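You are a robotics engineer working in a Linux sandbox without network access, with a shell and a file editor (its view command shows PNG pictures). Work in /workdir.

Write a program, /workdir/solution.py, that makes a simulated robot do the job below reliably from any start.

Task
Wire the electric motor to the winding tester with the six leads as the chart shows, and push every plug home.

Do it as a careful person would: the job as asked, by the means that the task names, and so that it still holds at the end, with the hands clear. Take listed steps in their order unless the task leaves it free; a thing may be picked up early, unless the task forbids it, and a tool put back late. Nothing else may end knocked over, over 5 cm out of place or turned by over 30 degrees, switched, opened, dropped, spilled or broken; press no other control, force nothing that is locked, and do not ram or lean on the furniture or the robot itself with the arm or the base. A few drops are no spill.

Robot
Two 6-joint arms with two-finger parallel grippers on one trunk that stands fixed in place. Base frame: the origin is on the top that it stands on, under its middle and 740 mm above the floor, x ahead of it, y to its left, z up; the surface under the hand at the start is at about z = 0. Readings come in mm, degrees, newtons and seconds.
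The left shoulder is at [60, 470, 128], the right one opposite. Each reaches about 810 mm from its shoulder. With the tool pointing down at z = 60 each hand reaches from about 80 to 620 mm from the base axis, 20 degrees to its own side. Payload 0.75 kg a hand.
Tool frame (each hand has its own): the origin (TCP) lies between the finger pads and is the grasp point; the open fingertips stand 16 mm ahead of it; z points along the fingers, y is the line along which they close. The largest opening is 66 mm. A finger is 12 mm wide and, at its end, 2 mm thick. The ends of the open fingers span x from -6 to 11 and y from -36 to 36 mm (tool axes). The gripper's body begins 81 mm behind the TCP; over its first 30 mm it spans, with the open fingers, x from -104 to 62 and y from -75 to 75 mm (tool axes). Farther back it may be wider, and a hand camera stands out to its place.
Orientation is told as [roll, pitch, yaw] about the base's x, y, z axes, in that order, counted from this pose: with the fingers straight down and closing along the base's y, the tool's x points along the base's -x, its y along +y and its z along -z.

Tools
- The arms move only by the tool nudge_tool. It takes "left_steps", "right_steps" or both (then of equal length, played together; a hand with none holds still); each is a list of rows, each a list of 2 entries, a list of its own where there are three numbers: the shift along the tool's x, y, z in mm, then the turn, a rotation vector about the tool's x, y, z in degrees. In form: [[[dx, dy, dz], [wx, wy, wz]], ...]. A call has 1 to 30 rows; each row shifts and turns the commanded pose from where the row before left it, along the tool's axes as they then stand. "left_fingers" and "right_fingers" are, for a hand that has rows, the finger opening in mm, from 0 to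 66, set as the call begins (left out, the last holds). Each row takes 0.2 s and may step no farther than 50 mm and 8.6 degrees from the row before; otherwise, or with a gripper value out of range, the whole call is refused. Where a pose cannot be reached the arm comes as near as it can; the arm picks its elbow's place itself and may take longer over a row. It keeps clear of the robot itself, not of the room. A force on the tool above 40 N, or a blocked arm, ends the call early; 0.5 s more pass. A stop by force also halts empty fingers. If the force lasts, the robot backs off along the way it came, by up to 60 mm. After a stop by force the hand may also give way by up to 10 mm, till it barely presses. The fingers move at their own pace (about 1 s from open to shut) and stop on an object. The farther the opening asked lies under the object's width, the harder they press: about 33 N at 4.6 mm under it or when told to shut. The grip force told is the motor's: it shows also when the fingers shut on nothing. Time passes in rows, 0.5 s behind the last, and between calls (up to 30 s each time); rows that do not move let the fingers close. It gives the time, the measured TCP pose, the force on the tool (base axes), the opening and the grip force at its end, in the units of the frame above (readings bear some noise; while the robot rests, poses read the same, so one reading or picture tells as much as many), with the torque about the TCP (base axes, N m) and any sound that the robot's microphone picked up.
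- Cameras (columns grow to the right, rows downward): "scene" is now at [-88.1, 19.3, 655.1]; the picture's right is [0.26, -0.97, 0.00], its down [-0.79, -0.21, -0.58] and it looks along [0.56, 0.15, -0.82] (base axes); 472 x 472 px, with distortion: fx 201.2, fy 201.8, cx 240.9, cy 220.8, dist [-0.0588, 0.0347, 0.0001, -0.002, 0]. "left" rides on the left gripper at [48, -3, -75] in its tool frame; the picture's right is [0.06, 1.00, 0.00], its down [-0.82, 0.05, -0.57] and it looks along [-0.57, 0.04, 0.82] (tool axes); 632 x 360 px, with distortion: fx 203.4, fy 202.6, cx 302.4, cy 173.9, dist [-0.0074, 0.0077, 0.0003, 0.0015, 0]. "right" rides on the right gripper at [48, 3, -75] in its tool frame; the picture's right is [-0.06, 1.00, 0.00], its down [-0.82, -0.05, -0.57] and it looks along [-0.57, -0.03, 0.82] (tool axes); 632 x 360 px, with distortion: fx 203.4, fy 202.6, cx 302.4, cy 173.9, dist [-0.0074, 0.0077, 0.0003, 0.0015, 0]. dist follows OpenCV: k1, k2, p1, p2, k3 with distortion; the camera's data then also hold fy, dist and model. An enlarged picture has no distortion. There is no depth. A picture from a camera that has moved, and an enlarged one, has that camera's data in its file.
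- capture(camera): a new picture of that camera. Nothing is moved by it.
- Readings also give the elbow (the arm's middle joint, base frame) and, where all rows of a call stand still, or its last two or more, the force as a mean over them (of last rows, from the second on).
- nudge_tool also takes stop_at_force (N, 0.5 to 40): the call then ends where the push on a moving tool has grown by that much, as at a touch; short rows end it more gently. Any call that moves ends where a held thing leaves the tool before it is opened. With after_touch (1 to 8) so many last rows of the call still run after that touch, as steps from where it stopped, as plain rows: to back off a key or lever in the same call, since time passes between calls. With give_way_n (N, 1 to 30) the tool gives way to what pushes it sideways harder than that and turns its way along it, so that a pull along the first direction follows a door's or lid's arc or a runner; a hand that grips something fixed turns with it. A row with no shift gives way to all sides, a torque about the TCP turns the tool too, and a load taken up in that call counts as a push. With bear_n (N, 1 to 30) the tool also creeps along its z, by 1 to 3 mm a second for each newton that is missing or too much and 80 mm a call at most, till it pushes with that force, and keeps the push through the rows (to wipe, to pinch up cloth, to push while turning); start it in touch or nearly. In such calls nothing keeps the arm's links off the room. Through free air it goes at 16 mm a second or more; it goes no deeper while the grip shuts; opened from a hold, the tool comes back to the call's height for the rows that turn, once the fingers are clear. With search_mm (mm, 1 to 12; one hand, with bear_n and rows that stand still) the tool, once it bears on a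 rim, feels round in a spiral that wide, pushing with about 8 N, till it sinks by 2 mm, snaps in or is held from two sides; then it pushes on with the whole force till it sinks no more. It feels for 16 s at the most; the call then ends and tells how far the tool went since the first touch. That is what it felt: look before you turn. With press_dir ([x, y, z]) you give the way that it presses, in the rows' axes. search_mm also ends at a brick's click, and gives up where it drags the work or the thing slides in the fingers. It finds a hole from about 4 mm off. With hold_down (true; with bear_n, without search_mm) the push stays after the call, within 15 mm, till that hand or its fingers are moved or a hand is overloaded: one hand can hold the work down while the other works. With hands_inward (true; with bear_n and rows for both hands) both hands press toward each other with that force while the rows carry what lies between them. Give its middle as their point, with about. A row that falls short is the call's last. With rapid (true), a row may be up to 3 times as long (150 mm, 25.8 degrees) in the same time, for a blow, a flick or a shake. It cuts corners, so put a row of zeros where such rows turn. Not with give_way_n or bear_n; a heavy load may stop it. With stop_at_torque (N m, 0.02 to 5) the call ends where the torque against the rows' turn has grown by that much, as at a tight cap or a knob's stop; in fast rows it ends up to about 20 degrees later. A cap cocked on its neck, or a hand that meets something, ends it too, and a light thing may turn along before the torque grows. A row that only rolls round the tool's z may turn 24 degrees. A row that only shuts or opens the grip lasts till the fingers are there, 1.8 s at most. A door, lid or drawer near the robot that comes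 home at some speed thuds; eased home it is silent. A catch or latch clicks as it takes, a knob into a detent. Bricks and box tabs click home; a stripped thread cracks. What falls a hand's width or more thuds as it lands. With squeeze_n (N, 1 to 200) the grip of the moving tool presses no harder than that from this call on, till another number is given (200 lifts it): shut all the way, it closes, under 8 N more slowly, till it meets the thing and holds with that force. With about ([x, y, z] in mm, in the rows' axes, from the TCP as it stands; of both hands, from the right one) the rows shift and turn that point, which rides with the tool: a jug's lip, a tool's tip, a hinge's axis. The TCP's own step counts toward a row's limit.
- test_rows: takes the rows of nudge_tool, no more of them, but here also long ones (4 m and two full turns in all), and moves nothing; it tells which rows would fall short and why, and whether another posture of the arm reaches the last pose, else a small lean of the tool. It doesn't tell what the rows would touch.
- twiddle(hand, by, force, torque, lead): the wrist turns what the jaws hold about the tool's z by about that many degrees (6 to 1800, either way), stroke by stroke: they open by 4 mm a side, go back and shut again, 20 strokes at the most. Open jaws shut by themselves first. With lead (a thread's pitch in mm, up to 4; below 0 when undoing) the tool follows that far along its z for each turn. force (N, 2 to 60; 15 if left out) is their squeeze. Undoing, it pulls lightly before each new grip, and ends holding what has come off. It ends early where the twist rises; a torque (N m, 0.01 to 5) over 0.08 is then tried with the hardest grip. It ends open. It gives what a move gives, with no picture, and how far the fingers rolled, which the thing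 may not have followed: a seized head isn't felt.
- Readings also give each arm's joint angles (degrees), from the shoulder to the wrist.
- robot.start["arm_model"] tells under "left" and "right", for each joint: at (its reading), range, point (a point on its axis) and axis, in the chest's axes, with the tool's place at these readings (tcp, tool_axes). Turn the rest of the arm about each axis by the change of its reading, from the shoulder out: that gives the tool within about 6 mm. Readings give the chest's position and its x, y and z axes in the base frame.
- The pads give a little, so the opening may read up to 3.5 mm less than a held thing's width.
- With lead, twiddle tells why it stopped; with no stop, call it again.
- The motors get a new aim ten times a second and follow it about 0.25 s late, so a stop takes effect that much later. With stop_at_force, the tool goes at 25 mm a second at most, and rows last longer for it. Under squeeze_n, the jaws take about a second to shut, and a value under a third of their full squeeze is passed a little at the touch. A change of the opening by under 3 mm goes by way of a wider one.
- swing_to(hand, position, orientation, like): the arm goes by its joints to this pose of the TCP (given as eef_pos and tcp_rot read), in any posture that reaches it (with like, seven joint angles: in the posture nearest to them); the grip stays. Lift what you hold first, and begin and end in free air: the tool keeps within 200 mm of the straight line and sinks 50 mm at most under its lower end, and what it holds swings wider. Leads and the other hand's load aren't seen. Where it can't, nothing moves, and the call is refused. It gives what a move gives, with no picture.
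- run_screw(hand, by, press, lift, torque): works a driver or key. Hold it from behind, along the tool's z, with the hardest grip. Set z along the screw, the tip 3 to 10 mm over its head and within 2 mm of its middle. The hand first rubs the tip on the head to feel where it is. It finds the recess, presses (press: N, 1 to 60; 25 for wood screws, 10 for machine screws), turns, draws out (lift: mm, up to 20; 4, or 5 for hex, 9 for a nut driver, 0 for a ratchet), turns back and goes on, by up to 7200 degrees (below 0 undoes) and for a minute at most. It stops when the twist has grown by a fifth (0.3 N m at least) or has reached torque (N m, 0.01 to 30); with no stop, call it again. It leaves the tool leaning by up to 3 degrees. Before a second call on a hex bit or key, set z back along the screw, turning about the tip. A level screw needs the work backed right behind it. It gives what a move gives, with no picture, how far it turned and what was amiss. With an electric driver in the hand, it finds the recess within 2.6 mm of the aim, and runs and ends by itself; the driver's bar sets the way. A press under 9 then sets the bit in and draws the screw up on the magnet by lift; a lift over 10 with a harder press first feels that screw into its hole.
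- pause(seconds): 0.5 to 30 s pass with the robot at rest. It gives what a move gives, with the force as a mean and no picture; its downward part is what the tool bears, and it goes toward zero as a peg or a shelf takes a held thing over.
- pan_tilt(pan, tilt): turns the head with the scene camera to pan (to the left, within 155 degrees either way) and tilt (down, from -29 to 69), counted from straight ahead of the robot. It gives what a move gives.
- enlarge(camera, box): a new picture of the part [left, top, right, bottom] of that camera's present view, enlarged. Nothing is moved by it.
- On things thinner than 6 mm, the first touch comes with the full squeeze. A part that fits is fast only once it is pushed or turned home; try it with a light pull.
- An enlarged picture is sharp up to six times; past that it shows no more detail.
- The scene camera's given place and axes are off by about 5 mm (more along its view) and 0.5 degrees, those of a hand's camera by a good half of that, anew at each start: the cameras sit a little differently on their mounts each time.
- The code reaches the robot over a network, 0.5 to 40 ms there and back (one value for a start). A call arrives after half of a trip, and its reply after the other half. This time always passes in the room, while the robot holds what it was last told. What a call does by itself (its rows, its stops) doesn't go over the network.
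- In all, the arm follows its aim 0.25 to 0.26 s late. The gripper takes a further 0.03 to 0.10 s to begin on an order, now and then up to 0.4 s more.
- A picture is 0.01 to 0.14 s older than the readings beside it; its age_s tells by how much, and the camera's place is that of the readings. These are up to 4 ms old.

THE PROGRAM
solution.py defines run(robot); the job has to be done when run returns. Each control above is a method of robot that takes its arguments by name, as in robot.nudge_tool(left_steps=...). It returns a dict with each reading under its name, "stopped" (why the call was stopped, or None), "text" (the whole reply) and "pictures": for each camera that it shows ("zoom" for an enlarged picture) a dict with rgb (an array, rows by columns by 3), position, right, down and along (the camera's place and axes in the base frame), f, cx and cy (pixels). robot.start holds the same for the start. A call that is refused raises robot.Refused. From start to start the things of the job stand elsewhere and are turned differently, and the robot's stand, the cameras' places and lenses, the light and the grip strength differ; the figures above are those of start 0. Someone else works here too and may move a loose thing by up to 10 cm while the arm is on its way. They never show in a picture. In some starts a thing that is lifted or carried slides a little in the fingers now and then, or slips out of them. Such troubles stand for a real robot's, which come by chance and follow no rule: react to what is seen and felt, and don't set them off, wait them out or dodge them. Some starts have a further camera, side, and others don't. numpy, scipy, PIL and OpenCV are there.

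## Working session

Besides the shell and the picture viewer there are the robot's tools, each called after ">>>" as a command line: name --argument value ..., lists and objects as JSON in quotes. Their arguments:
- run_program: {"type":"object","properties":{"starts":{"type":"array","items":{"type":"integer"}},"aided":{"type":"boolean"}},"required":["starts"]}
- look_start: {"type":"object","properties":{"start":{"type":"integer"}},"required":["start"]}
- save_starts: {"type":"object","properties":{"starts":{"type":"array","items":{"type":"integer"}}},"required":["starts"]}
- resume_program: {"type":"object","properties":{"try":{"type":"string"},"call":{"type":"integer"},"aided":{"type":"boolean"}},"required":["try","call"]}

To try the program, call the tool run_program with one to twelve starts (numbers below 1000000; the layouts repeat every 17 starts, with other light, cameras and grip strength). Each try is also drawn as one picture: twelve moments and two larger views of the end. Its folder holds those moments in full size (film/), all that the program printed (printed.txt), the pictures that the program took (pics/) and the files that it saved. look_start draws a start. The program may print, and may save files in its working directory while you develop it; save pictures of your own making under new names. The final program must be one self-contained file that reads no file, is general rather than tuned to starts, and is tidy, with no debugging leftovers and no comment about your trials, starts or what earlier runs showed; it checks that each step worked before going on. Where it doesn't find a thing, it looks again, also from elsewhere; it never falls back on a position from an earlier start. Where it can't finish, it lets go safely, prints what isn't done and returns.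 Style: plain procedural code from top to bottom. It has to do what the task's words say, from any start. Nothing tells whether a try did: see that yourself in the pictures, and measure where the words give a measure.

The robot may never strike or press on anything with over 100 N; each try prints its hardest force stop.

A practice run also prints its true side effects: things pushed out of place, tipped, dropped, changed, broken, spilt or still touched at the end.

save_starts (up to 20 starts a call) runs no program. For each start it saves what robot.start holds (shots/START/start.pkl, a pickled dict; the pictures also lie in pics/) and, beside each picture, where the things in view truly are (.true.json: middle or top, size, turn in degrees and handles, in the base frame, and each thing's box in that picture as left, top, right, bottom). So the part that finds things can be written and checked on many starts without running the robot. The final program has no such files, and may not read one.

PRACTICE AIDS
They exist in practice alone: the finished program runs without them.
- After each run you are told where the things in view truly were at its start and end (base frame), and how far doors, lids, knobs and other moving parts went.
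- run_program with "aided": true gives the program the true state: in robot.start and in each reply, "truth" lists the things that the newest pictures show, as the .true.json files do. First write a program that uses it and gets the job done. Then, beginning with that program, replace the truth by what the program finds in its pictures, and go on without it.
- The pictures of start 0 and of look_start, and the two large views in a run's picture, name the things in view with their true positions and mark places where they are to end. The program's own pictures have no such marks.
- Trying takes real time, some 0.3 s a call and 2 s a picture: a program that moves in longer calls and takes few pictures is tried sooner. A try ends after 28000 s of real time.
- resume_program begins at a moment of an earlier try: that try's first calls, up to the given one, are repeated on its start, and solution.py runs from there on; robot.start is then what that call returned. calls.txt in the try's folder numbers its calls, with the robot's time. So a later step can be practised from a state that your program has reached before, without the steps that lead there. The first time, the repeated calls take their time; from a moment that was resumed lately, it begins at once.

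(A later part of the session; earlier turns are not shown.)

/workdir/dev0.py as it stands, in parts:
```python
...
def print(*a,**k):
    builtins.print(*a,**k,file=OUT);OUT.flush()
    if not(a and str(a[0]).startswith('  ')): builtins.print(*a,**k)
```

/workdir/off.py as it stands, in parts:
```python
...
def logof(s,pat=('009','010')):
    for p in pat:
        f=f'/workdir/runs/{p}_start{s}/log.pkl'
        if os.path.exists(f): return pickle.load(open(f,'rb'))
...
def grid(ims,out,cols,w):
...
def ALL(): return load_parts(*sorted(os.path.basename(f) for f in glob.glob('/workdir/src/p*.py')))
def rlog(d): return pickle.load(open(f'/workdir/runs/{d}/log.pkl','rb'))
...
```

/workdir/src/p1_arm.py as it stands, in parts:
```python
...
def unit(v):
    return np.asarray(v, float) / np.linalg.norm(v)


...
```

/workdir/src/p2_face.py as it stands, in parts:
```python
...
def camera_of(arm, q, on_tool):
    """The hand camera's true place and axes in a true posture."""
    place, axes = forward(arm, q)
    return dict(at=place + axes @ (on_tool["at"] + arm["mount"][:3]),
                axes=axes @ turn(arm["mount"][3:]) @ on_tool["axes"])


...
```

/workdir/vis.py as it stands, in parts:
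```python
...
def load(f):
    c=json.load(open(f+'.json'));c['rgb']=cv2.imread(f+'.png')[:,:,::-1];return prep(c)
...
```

View /workdir/v/a.png

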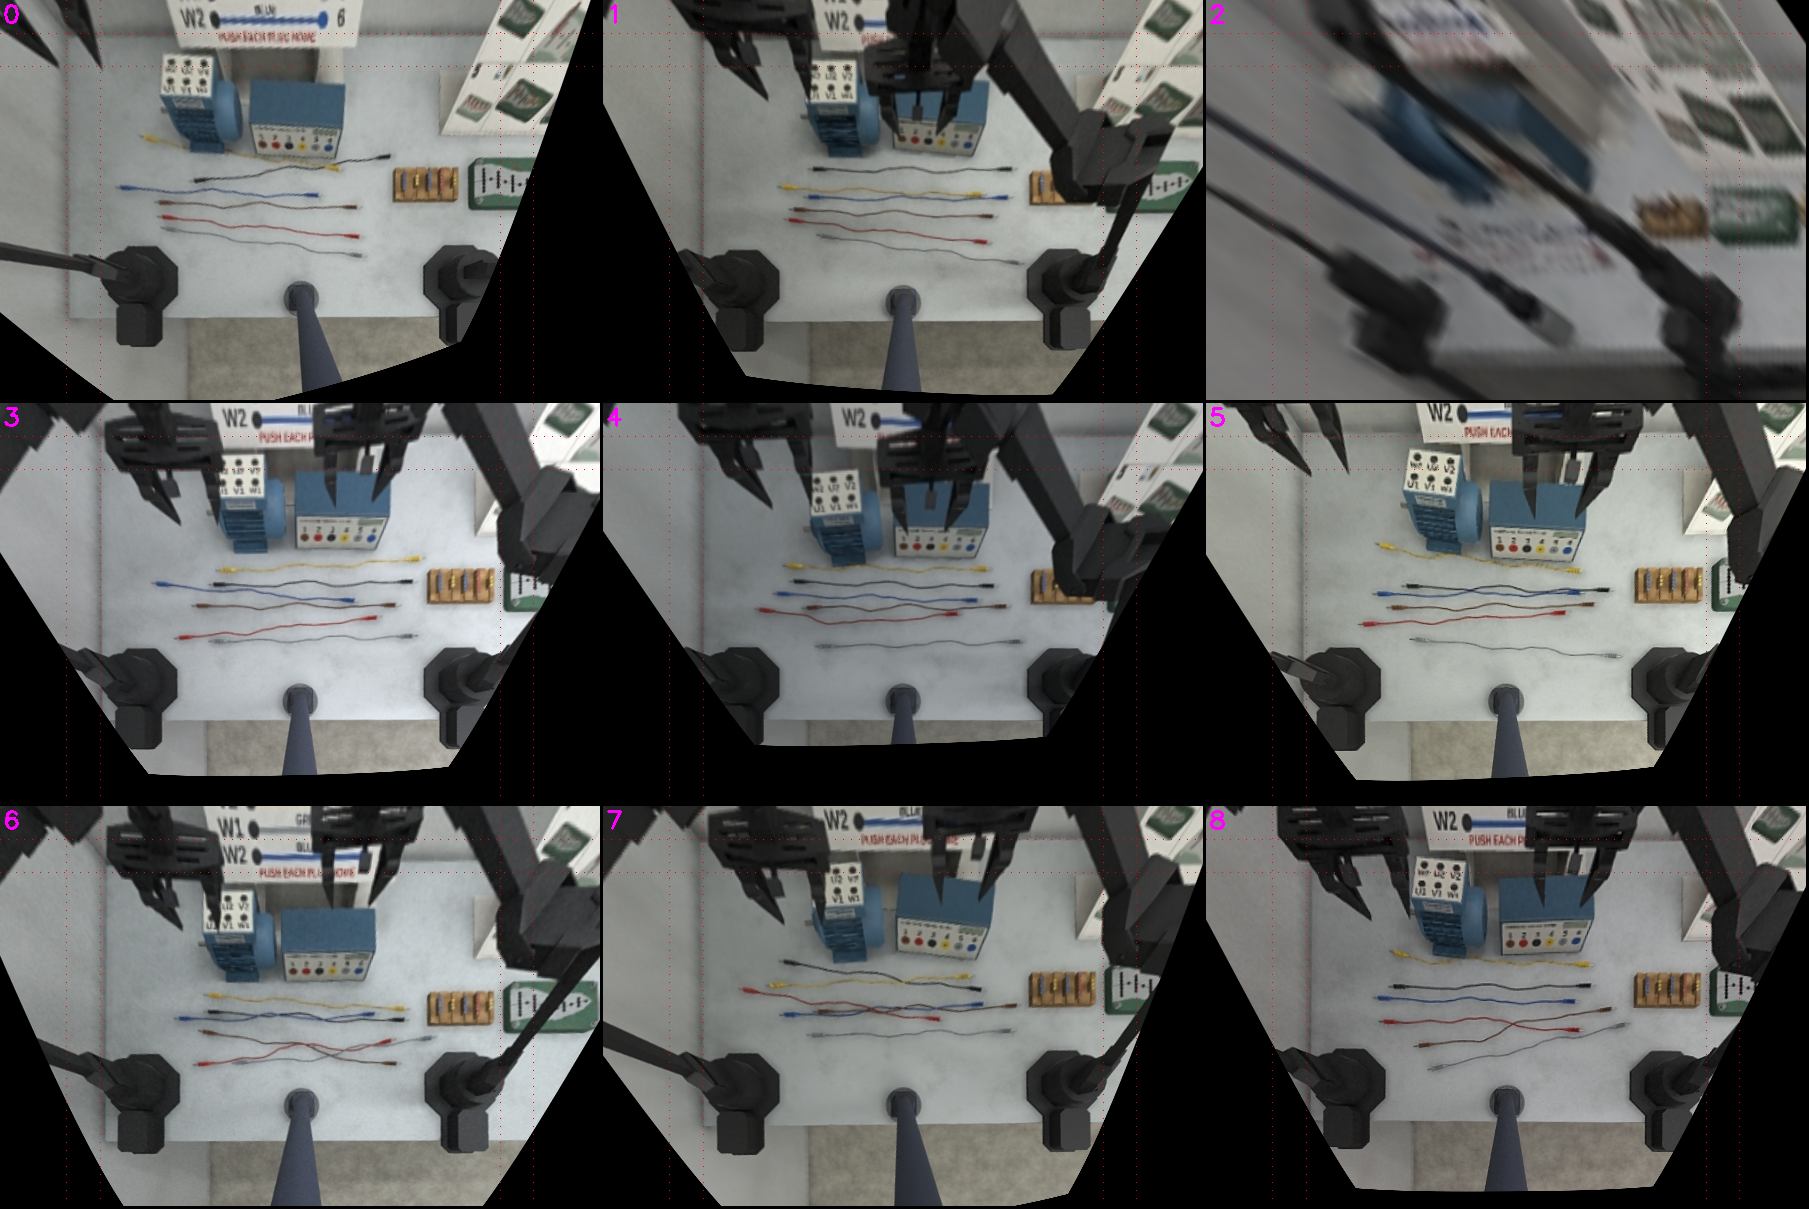

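View /workdir/v/b.png

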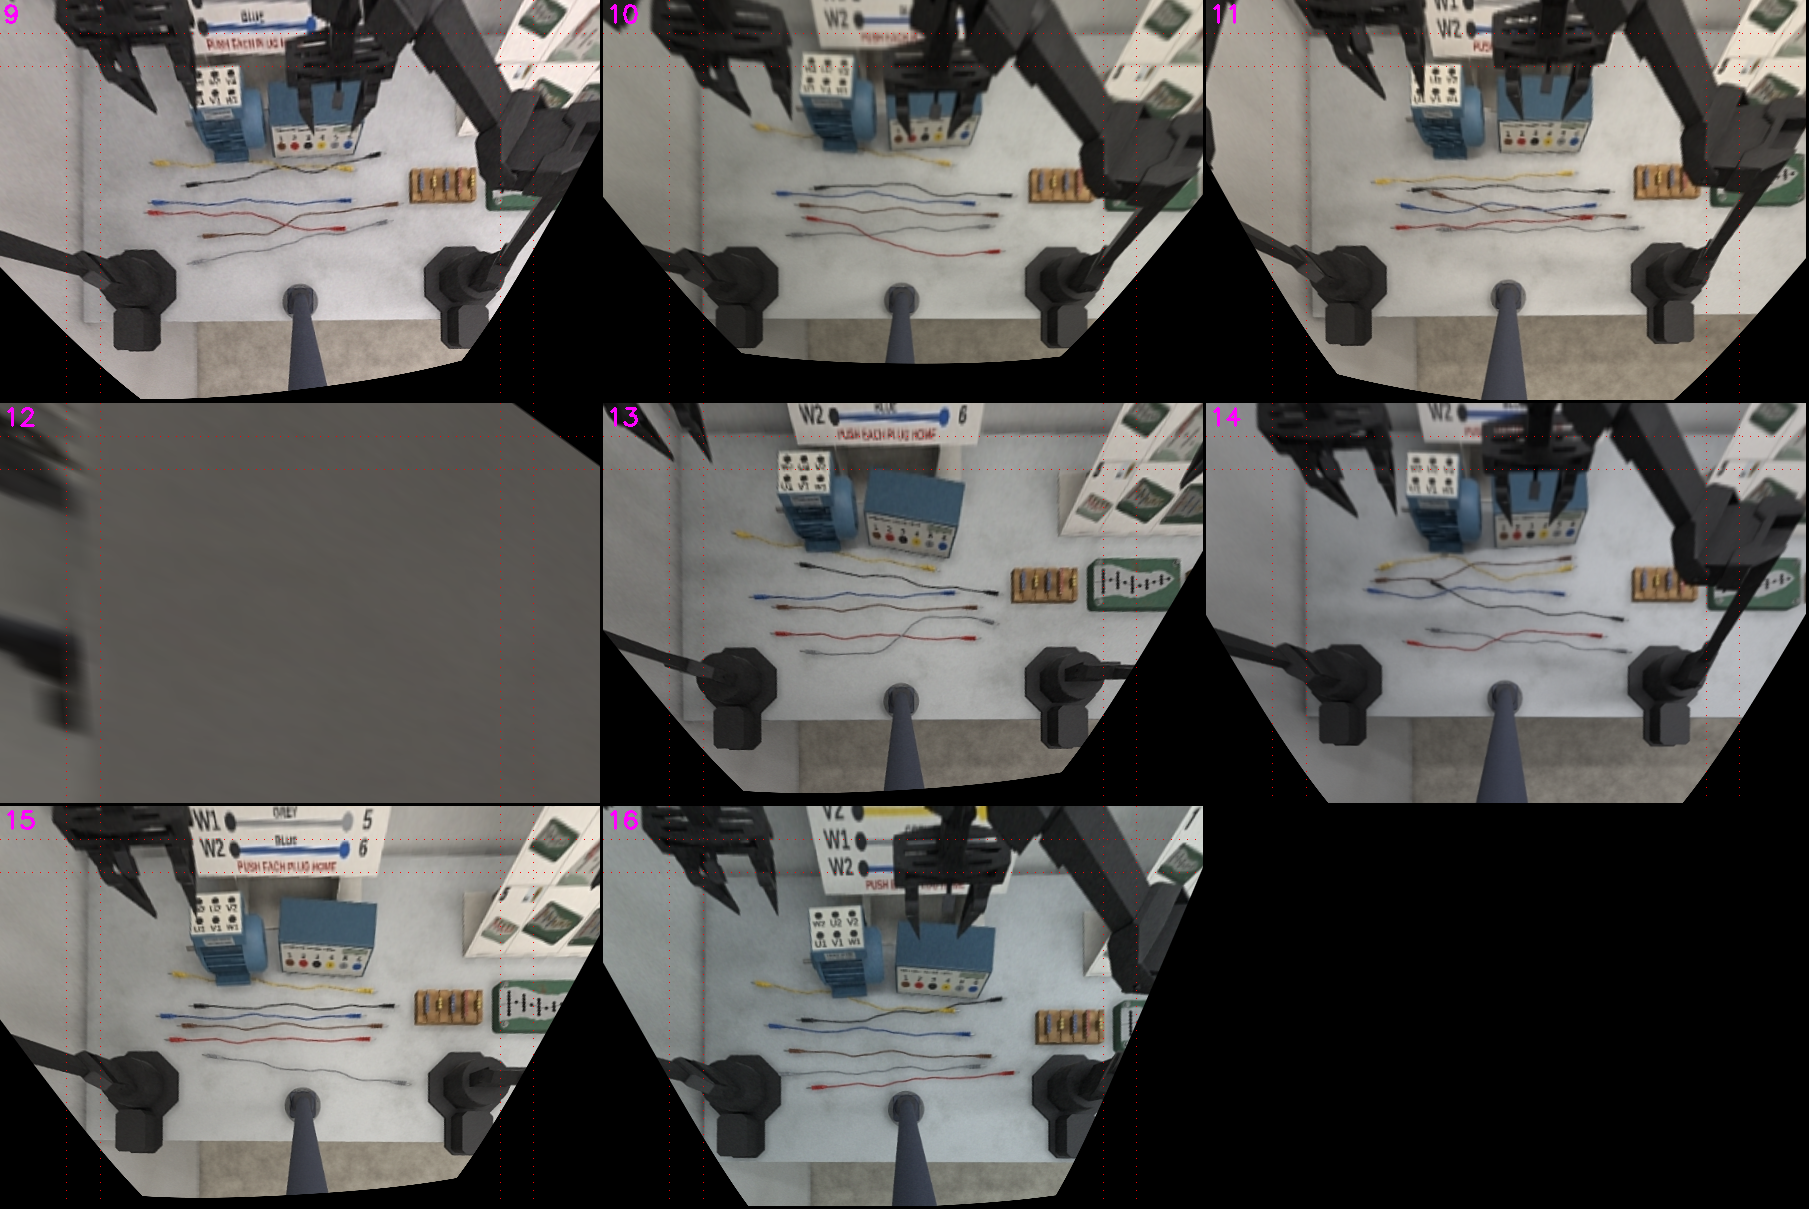

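```bash
cd /workdir
python - <<'EOF'
from off import *
import numpy as np, cv2
ims=[]
L=logof(2);P=[e for e in L if e.get('tag')=='pic']
P2=[e for e in rlog('019_start2') if e['tag']=='pic']
P3=[e for e in rlog('020_start2') if e['tag']=='pic']
print([(i,e['name'],e['hand']) for i,e in enumerate(P2)])
for e in (P2[1],P2[2],P2[4],P2[5],P2[7],P2[8],P[6],P2[-2],P3[-2]):
    im=e['pic']['image'];im=np.clip(im*(250/np.percentile(im,97)),0,255).astype(np.uint8);ims.append(im)
grid(ims,'a',3,632)
EOF
```

```text
[(0, 'sight_face', 'left'), (1, 'sight_face', 'left'), (2, 'sight_face', 'left'), (3, 'sight_face', 'left'), (4, 'sight_face', 'left'), (5, 'sight_face', 'right'), (6, 'sight_face', 'right'), (7, 'sight_face', 'right'), (8, 'sight_face', 'right'), (9, 'look_at_face', 'left'), (10, 'overlook', 'left'), (11, 'overlook', 'left'), (12, 'overlook', 'left'), (13, 'overlook', 'left'), (14, 'confirm_plug', 'left'), (15, 'pick_up', 'left'), (16, 'see_held', 'left'), (17, 'watch', 'left'), (18, 'watch', 'left'), (19, 'watch', 'left'), (20, 'watch', 'left'), (21, 'see_held', 'left'), (22, 'look_at_face', 'left'), (23, 'overlook', 'left')]
```

View /workdir/v/a.png

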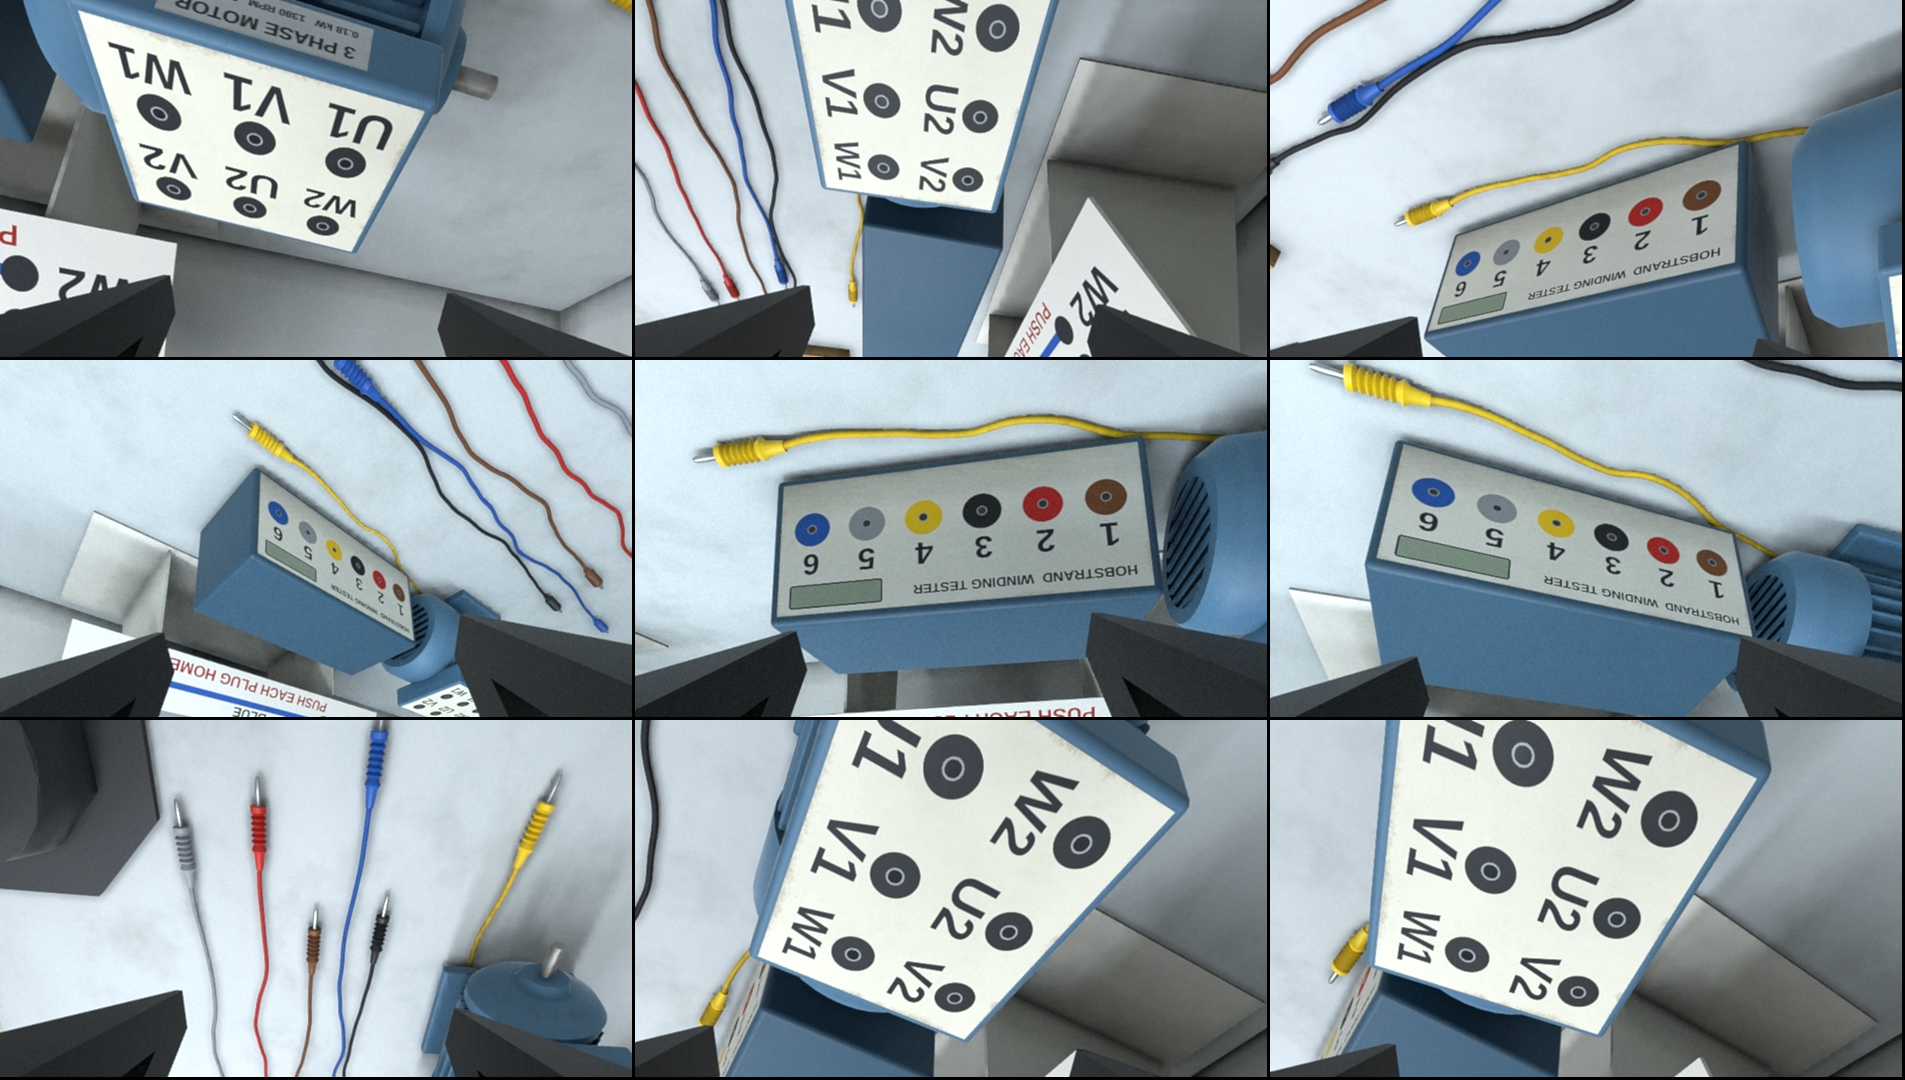

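```bash
cd /workdir && cat t15.py | head -50; ls *.pkl; cat t22.py | head -40
```

```text
from off import *
globals().update(ALL())
np.set_printoptions(precision=2,suppress=True,linewidth=220)
CAL=pickle.load(open('cal.pkl','rb'))
def truth(s):
    seen={}
    for f in glob.glob(f'shots/{s}/pics/*.true.json'):
        for t in json.load(open(f))['things']:
            if 'plug' in t['name']: seen[(t['name'].split()[0],t['centre'][1]>100)]=np.array(t['centre'])
    return seen
def views(s):
    for e in logof(s):
        if e['tag']=='pic' and e['name']=='table':
            a=CAL[s]['arms'].get(e['hand'])
            if a is None or s==16: continue
            pic=fpic(e);pic.update(camera_of(a,e['arm']['read']+a['offset'],a['lens']));a['read']=e['arm']['read'];a['width']=66
            yield e,a,pic
if __name__=='__main__':
  st={};tiles=[]
  for s in range(16):
    T=truth(s)
    for e,a,pic in views(s):
        for (c,left),P in T.items():
            u=project(pic,P)
            if left!=(e['hand']=='left') or not(25<u[0]<607 and 25<u[1]<250): continue
            v,_=plane_view(pic,P,np.array([0,-1.,0]),np.array([-1.,0,0]),(90,60),1.5)
            bg=np.percentile(v.reshape(-1,3),70,axis=0)
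            w,_=plane_view(pic,P,np.array([0,-1.,0]),np.array([-1.,0,0]),(16,5),1.5)
            l=np.log((np.median(w.reshape(-1,3),0)+4)/(bg+4));st.setdefault(c,[]).append(np.r_[l.mean(),l-l.mean(),bg.mean()])
            v=v.copy();v[45,:8]=v[45,-8:]=v[:6,67]=v[-6:,67]=(255,0,255)
            if c=='grey' or s%4==0: tiles.append(v)
  for c,x in st.items(): print(c,len(x),np.percentile(x,[5,50,95],axis=0).T.tolist().__class__ and np.percentile(x,[5,50,95],axis=0).T.ravel())
  grid(tiles,'a',10,190)
cal.pkl
edges.pkl
faces.pkl
fr.pkl
obs.pkl
from off import *
globals().update(ALL())
np.set_printoptions(precision=2,suppress=True,linewidth=220)
P=[e for e in rlog('018_start1') if e['tag']=='pic']
def env(e):
    for f,(pl,T),pg in zip((MOTOR,TESTER),e['faces'],e['plugged']): f['place'],f['turned'],f['plugged']=pl,T,pg
    return e['arm'],fpic(e)
a,pic=env(P[103]);a['plug']=np.array([-22.52,-0.76,23.26]),unit([-52.31,-.12,23.4])
(tip, way), (mouth, into) = a["plug"], socket_of(MOTOR,2);inward = unit(np.cross([0, 1, 0], way))
for roll in MOTOR['rolls']:
    across = MOTOR["turned"] @ about_z(roll) @ [0, -1, 0]
    axes = np.c_[into, across, np.cross(into, across)] @ np.array([way, inward, np.cross(way, inward)])
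    for d in(-15,18):
        pl=mouth+d*into-axes@tip;q=inverse(a,pl,axes,-50);pts=pl+hand_points(20)@axes.T
        r=[room_at(p[None],BULK+CHART_BULK) for p in pts]
        print(roll,d,q,round(joint_room(a,q),1),round(min(r),1),hand_points(20)[np.argmin(r)])
print(a['range'])
a,pic=env(P[154]);print(plugs_on_table(table_map(a,pic,P[154]['args'][0],(640,480),1.),'black',1.))
```

```bash
cd /workdir && python - <<'EOF'
import pickle, numpy as np
np.set_printoptions(precision=1,suppress=True,linewidth=200)
C=pickle.load(open('cal.pkl','rb'))
for s in C:
    d=C[s];print(s,list(d.keys()) if s==0 else '',[ (v[0] if isinstance(v,(tuple,list)) else v) for k,v in d.items() if k!='arms'][:2] if s else d.get('faces'))
EOF
for s in $(seq 0 16); do python - <<EOF
import pickle
d=pickle.load(open('/workdir/shots/$s/start.pkl','rb'));print($s,d['left_eef_pos'],d['left_joint angles'],d['right_eef_pos'])
EOF
done
```

```text
0 ['arms', 'motor', 'tester'] None
1  [array([508. , 165.6, 145.2]), array([446.7, -89. ,  43.5])]
2  [array([491.7, 259.7, 147.5]), array([437.4,  16.9,  43.2])]
3  [array([514.6, 140.2, 145.8]), array([ 450.1, -108.6,   43.5])]
4  [array([477.5, 157.2, 146.1]), array([425.5, -96.8,  43.3])]
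5  [array([513.6, 167. , 147. ]), array([417.4, -76.3,  43.3])]
6  [array([450.6, 169.9, 145.9]), array([376.5, -71.3,  43.3])]
7  [array([498.7, 147. , 145.7]), array([ 438.7, -106.6,   43.5])]
8  [array([515.2, 158.7, 146.7]), array([ 450.4, -101.9,   43.4])]
9  [array([494. , 188.8, 147.3]), array([431. , -50.3,  43.2])]
10  [array([516.1, 172.4, 147.1]), array([452.7, -83.6,  43.3])]
11  [array([486.9, 164.3, 146.2]), array([430.4, -97.3,  43.3])]
12  [array([504.4, 152.3, 147. ]), array([453.9, -95.6,  43.2])]
13  [array([520.8, 218.4, 146.9]), array([443.9, -26.8,  43.3])]
14  [array([504.4, 164.9, 145.8]), array([451.7, -92.3,  43.5])]
15  [array([433. , 202.9, 147.4]), array([388.6, -56.1,  43.3])]
0 [342.1, 362.9, 320.1] [20.8, -8.2, 0.0, 81.5, 0.0, 107.3, 20.7] [300.6, -470.1, 326.4]
1 [302.2, 185.5, 308.4] [49.6, 5.6, 0.0, 67.5, 0.0, 107.4, 49.5] [287.4, -37.2, 264.1]
2 [283.4, 307.9, 344.4] [35.9, -11.4, 0.0, 79.9, 0.1, 112.2, 35.9] [300.6, -470.0, 326.0]
3 [303.6, 182.6, 265.3] [49.7, 4.4, 0.0, 77.5, 0.0, 98.8, 49.6] [340.9, -97.3, 263.8]
4 [300.9, 187.9, 304.5] [49.5, 4.8, 0.0, 69.2, 0.0, 106.6, 49.5] [287.7, -34.7, 264.2]
5 [386.0, 317.2, 265.8] [25.2, 1.0, 0.0, 81.6, -0.1, 98.1, 25.1] [279.4, -78.2, 295.1]
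6 [299.4, 189.3, 266.3] [49.5, 2.7, 0.0, 79.4, 0.0, 98.4, 49.4] [342.0, -93.3, 264.1]
7 [304.1, 182.5, 265.6] [49.7, 4.5, 0.0, 77.4, 0.0, 98.9, 49.6] [342.4, -91.1, 263.8]
8 [287.7, 207.4, 297.8] [49.1, -0.3, 0.0, 77.0, 0.0, 104.0, 49.1] [340.7, -98.6, 264.0]
9 [289.4, 204.8, 307.3] [49.1, 0.8, 0.0, 73.8, 0.0, 106.0, 49.1] [285.7, -51.6, 264.5]
10 [281.9, 215.8, 305.1] [48.9, -2.0, 0.0, 77.6, 0.0, 105.1, 48.9] [285.3, -54.5, 264.5]
11 [312.0, 167.4, 300.0] [50.2, 9.5, 0.0, 63.9, 0.0, 107.2, 50.1] [283.4, -63.4, 290.6]
12 [343.7, 239.5, 265.6] [39.1, 2.1, 0.0, 80.3, 0.0, 98.2, 39.1] [339.2, -103.0, 265.1]
13 [415.2, 379.6, 265.2] [14.4, 2.3, 0.0, 80.1, -0.1, 98.3, 14.2] [300.5, -469.9, 326.0]
14 [279.6, 218.0, 292.6] [48.9, -3.2, 0.0, 81.4, 0.0, 102.4, 48.9] [286.9, -44.5, 264.4]
15 [283.8, 211.8, 307.5] [49.0, -1.1, 0.0, 76.1, 0.2, 105.6, 48.9] [300.3, -470.1, 326.1]
16 [324.2, 265.0, 266.6] [37.9, -4.0, 0.0, 87.4, -0.1, 97.2, 37.8] [284.8, -56.0, 263.4]
```

```bash
cd /workdir && python - <<'EOF'
from off import *
globals().update(ALL())
np.set_printoptions(precision=1,suppress=True,linewidth=200)
P=[e for e in rlog('019_start2') if e['tag']=='pic']
arms={a['name']:a for a in pickle.load(open('runs/019_start2/snap_survey.pkl','rb'))['arms']}
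def ray(k,px):
    e=P[k];a=arms[e['hand']];pic=dict(e['pic']);pic.update(camera_of(a,e['arm']['read']+a['offset'],a['lens']))
    return pic['at'],unit(pic['axes']@np.r_[(np.array(px)-pic['middle'])/pic['f'],1])
def tri(rs):
    A=sum(np.eye(3)-np.outer(d,d) for o,d in rs);b=sum((np.eye(3)-np.outer(d,d))@o for o,d in rs);x=np.linalg.solve(A,b)
    return x,[round(np.linalg.norm(np.cross(x-o,d)),1) for o,d in rs]
print('motor',P[9]['faces'][0][0])
print(tri([ray(1,(177,244)),ray(2,(455,199))]))
for k,px in((2,(446,59)),(2,(630,92)),(5,(94,152)),(5,(63,237))):
    o,d=ray(k,px);print(o-d*o[2]/d[2])
o,d=ray(5,(73,259));
for z in(150,180,200,220):print(o+d*(z-o[2])/d[2])
EOF
```

```text
motor [480.1 266.4 147.7]
(array([579.3, 221.2, 134.3]), [np.float64(1.1), np.float64(1.1)])
[582.4 220.6   0. ]
[725.2 223.4   0. ]
[ 589.7 -198.5    0. ]
[ 773.9 -192.4    0. ]
[ 557.1 -202.4  150. ]
[ 503.7 -209.   180. ]
[ 468.  -213.4  200. ]
[ 432.4 -217.8  220. ]
```

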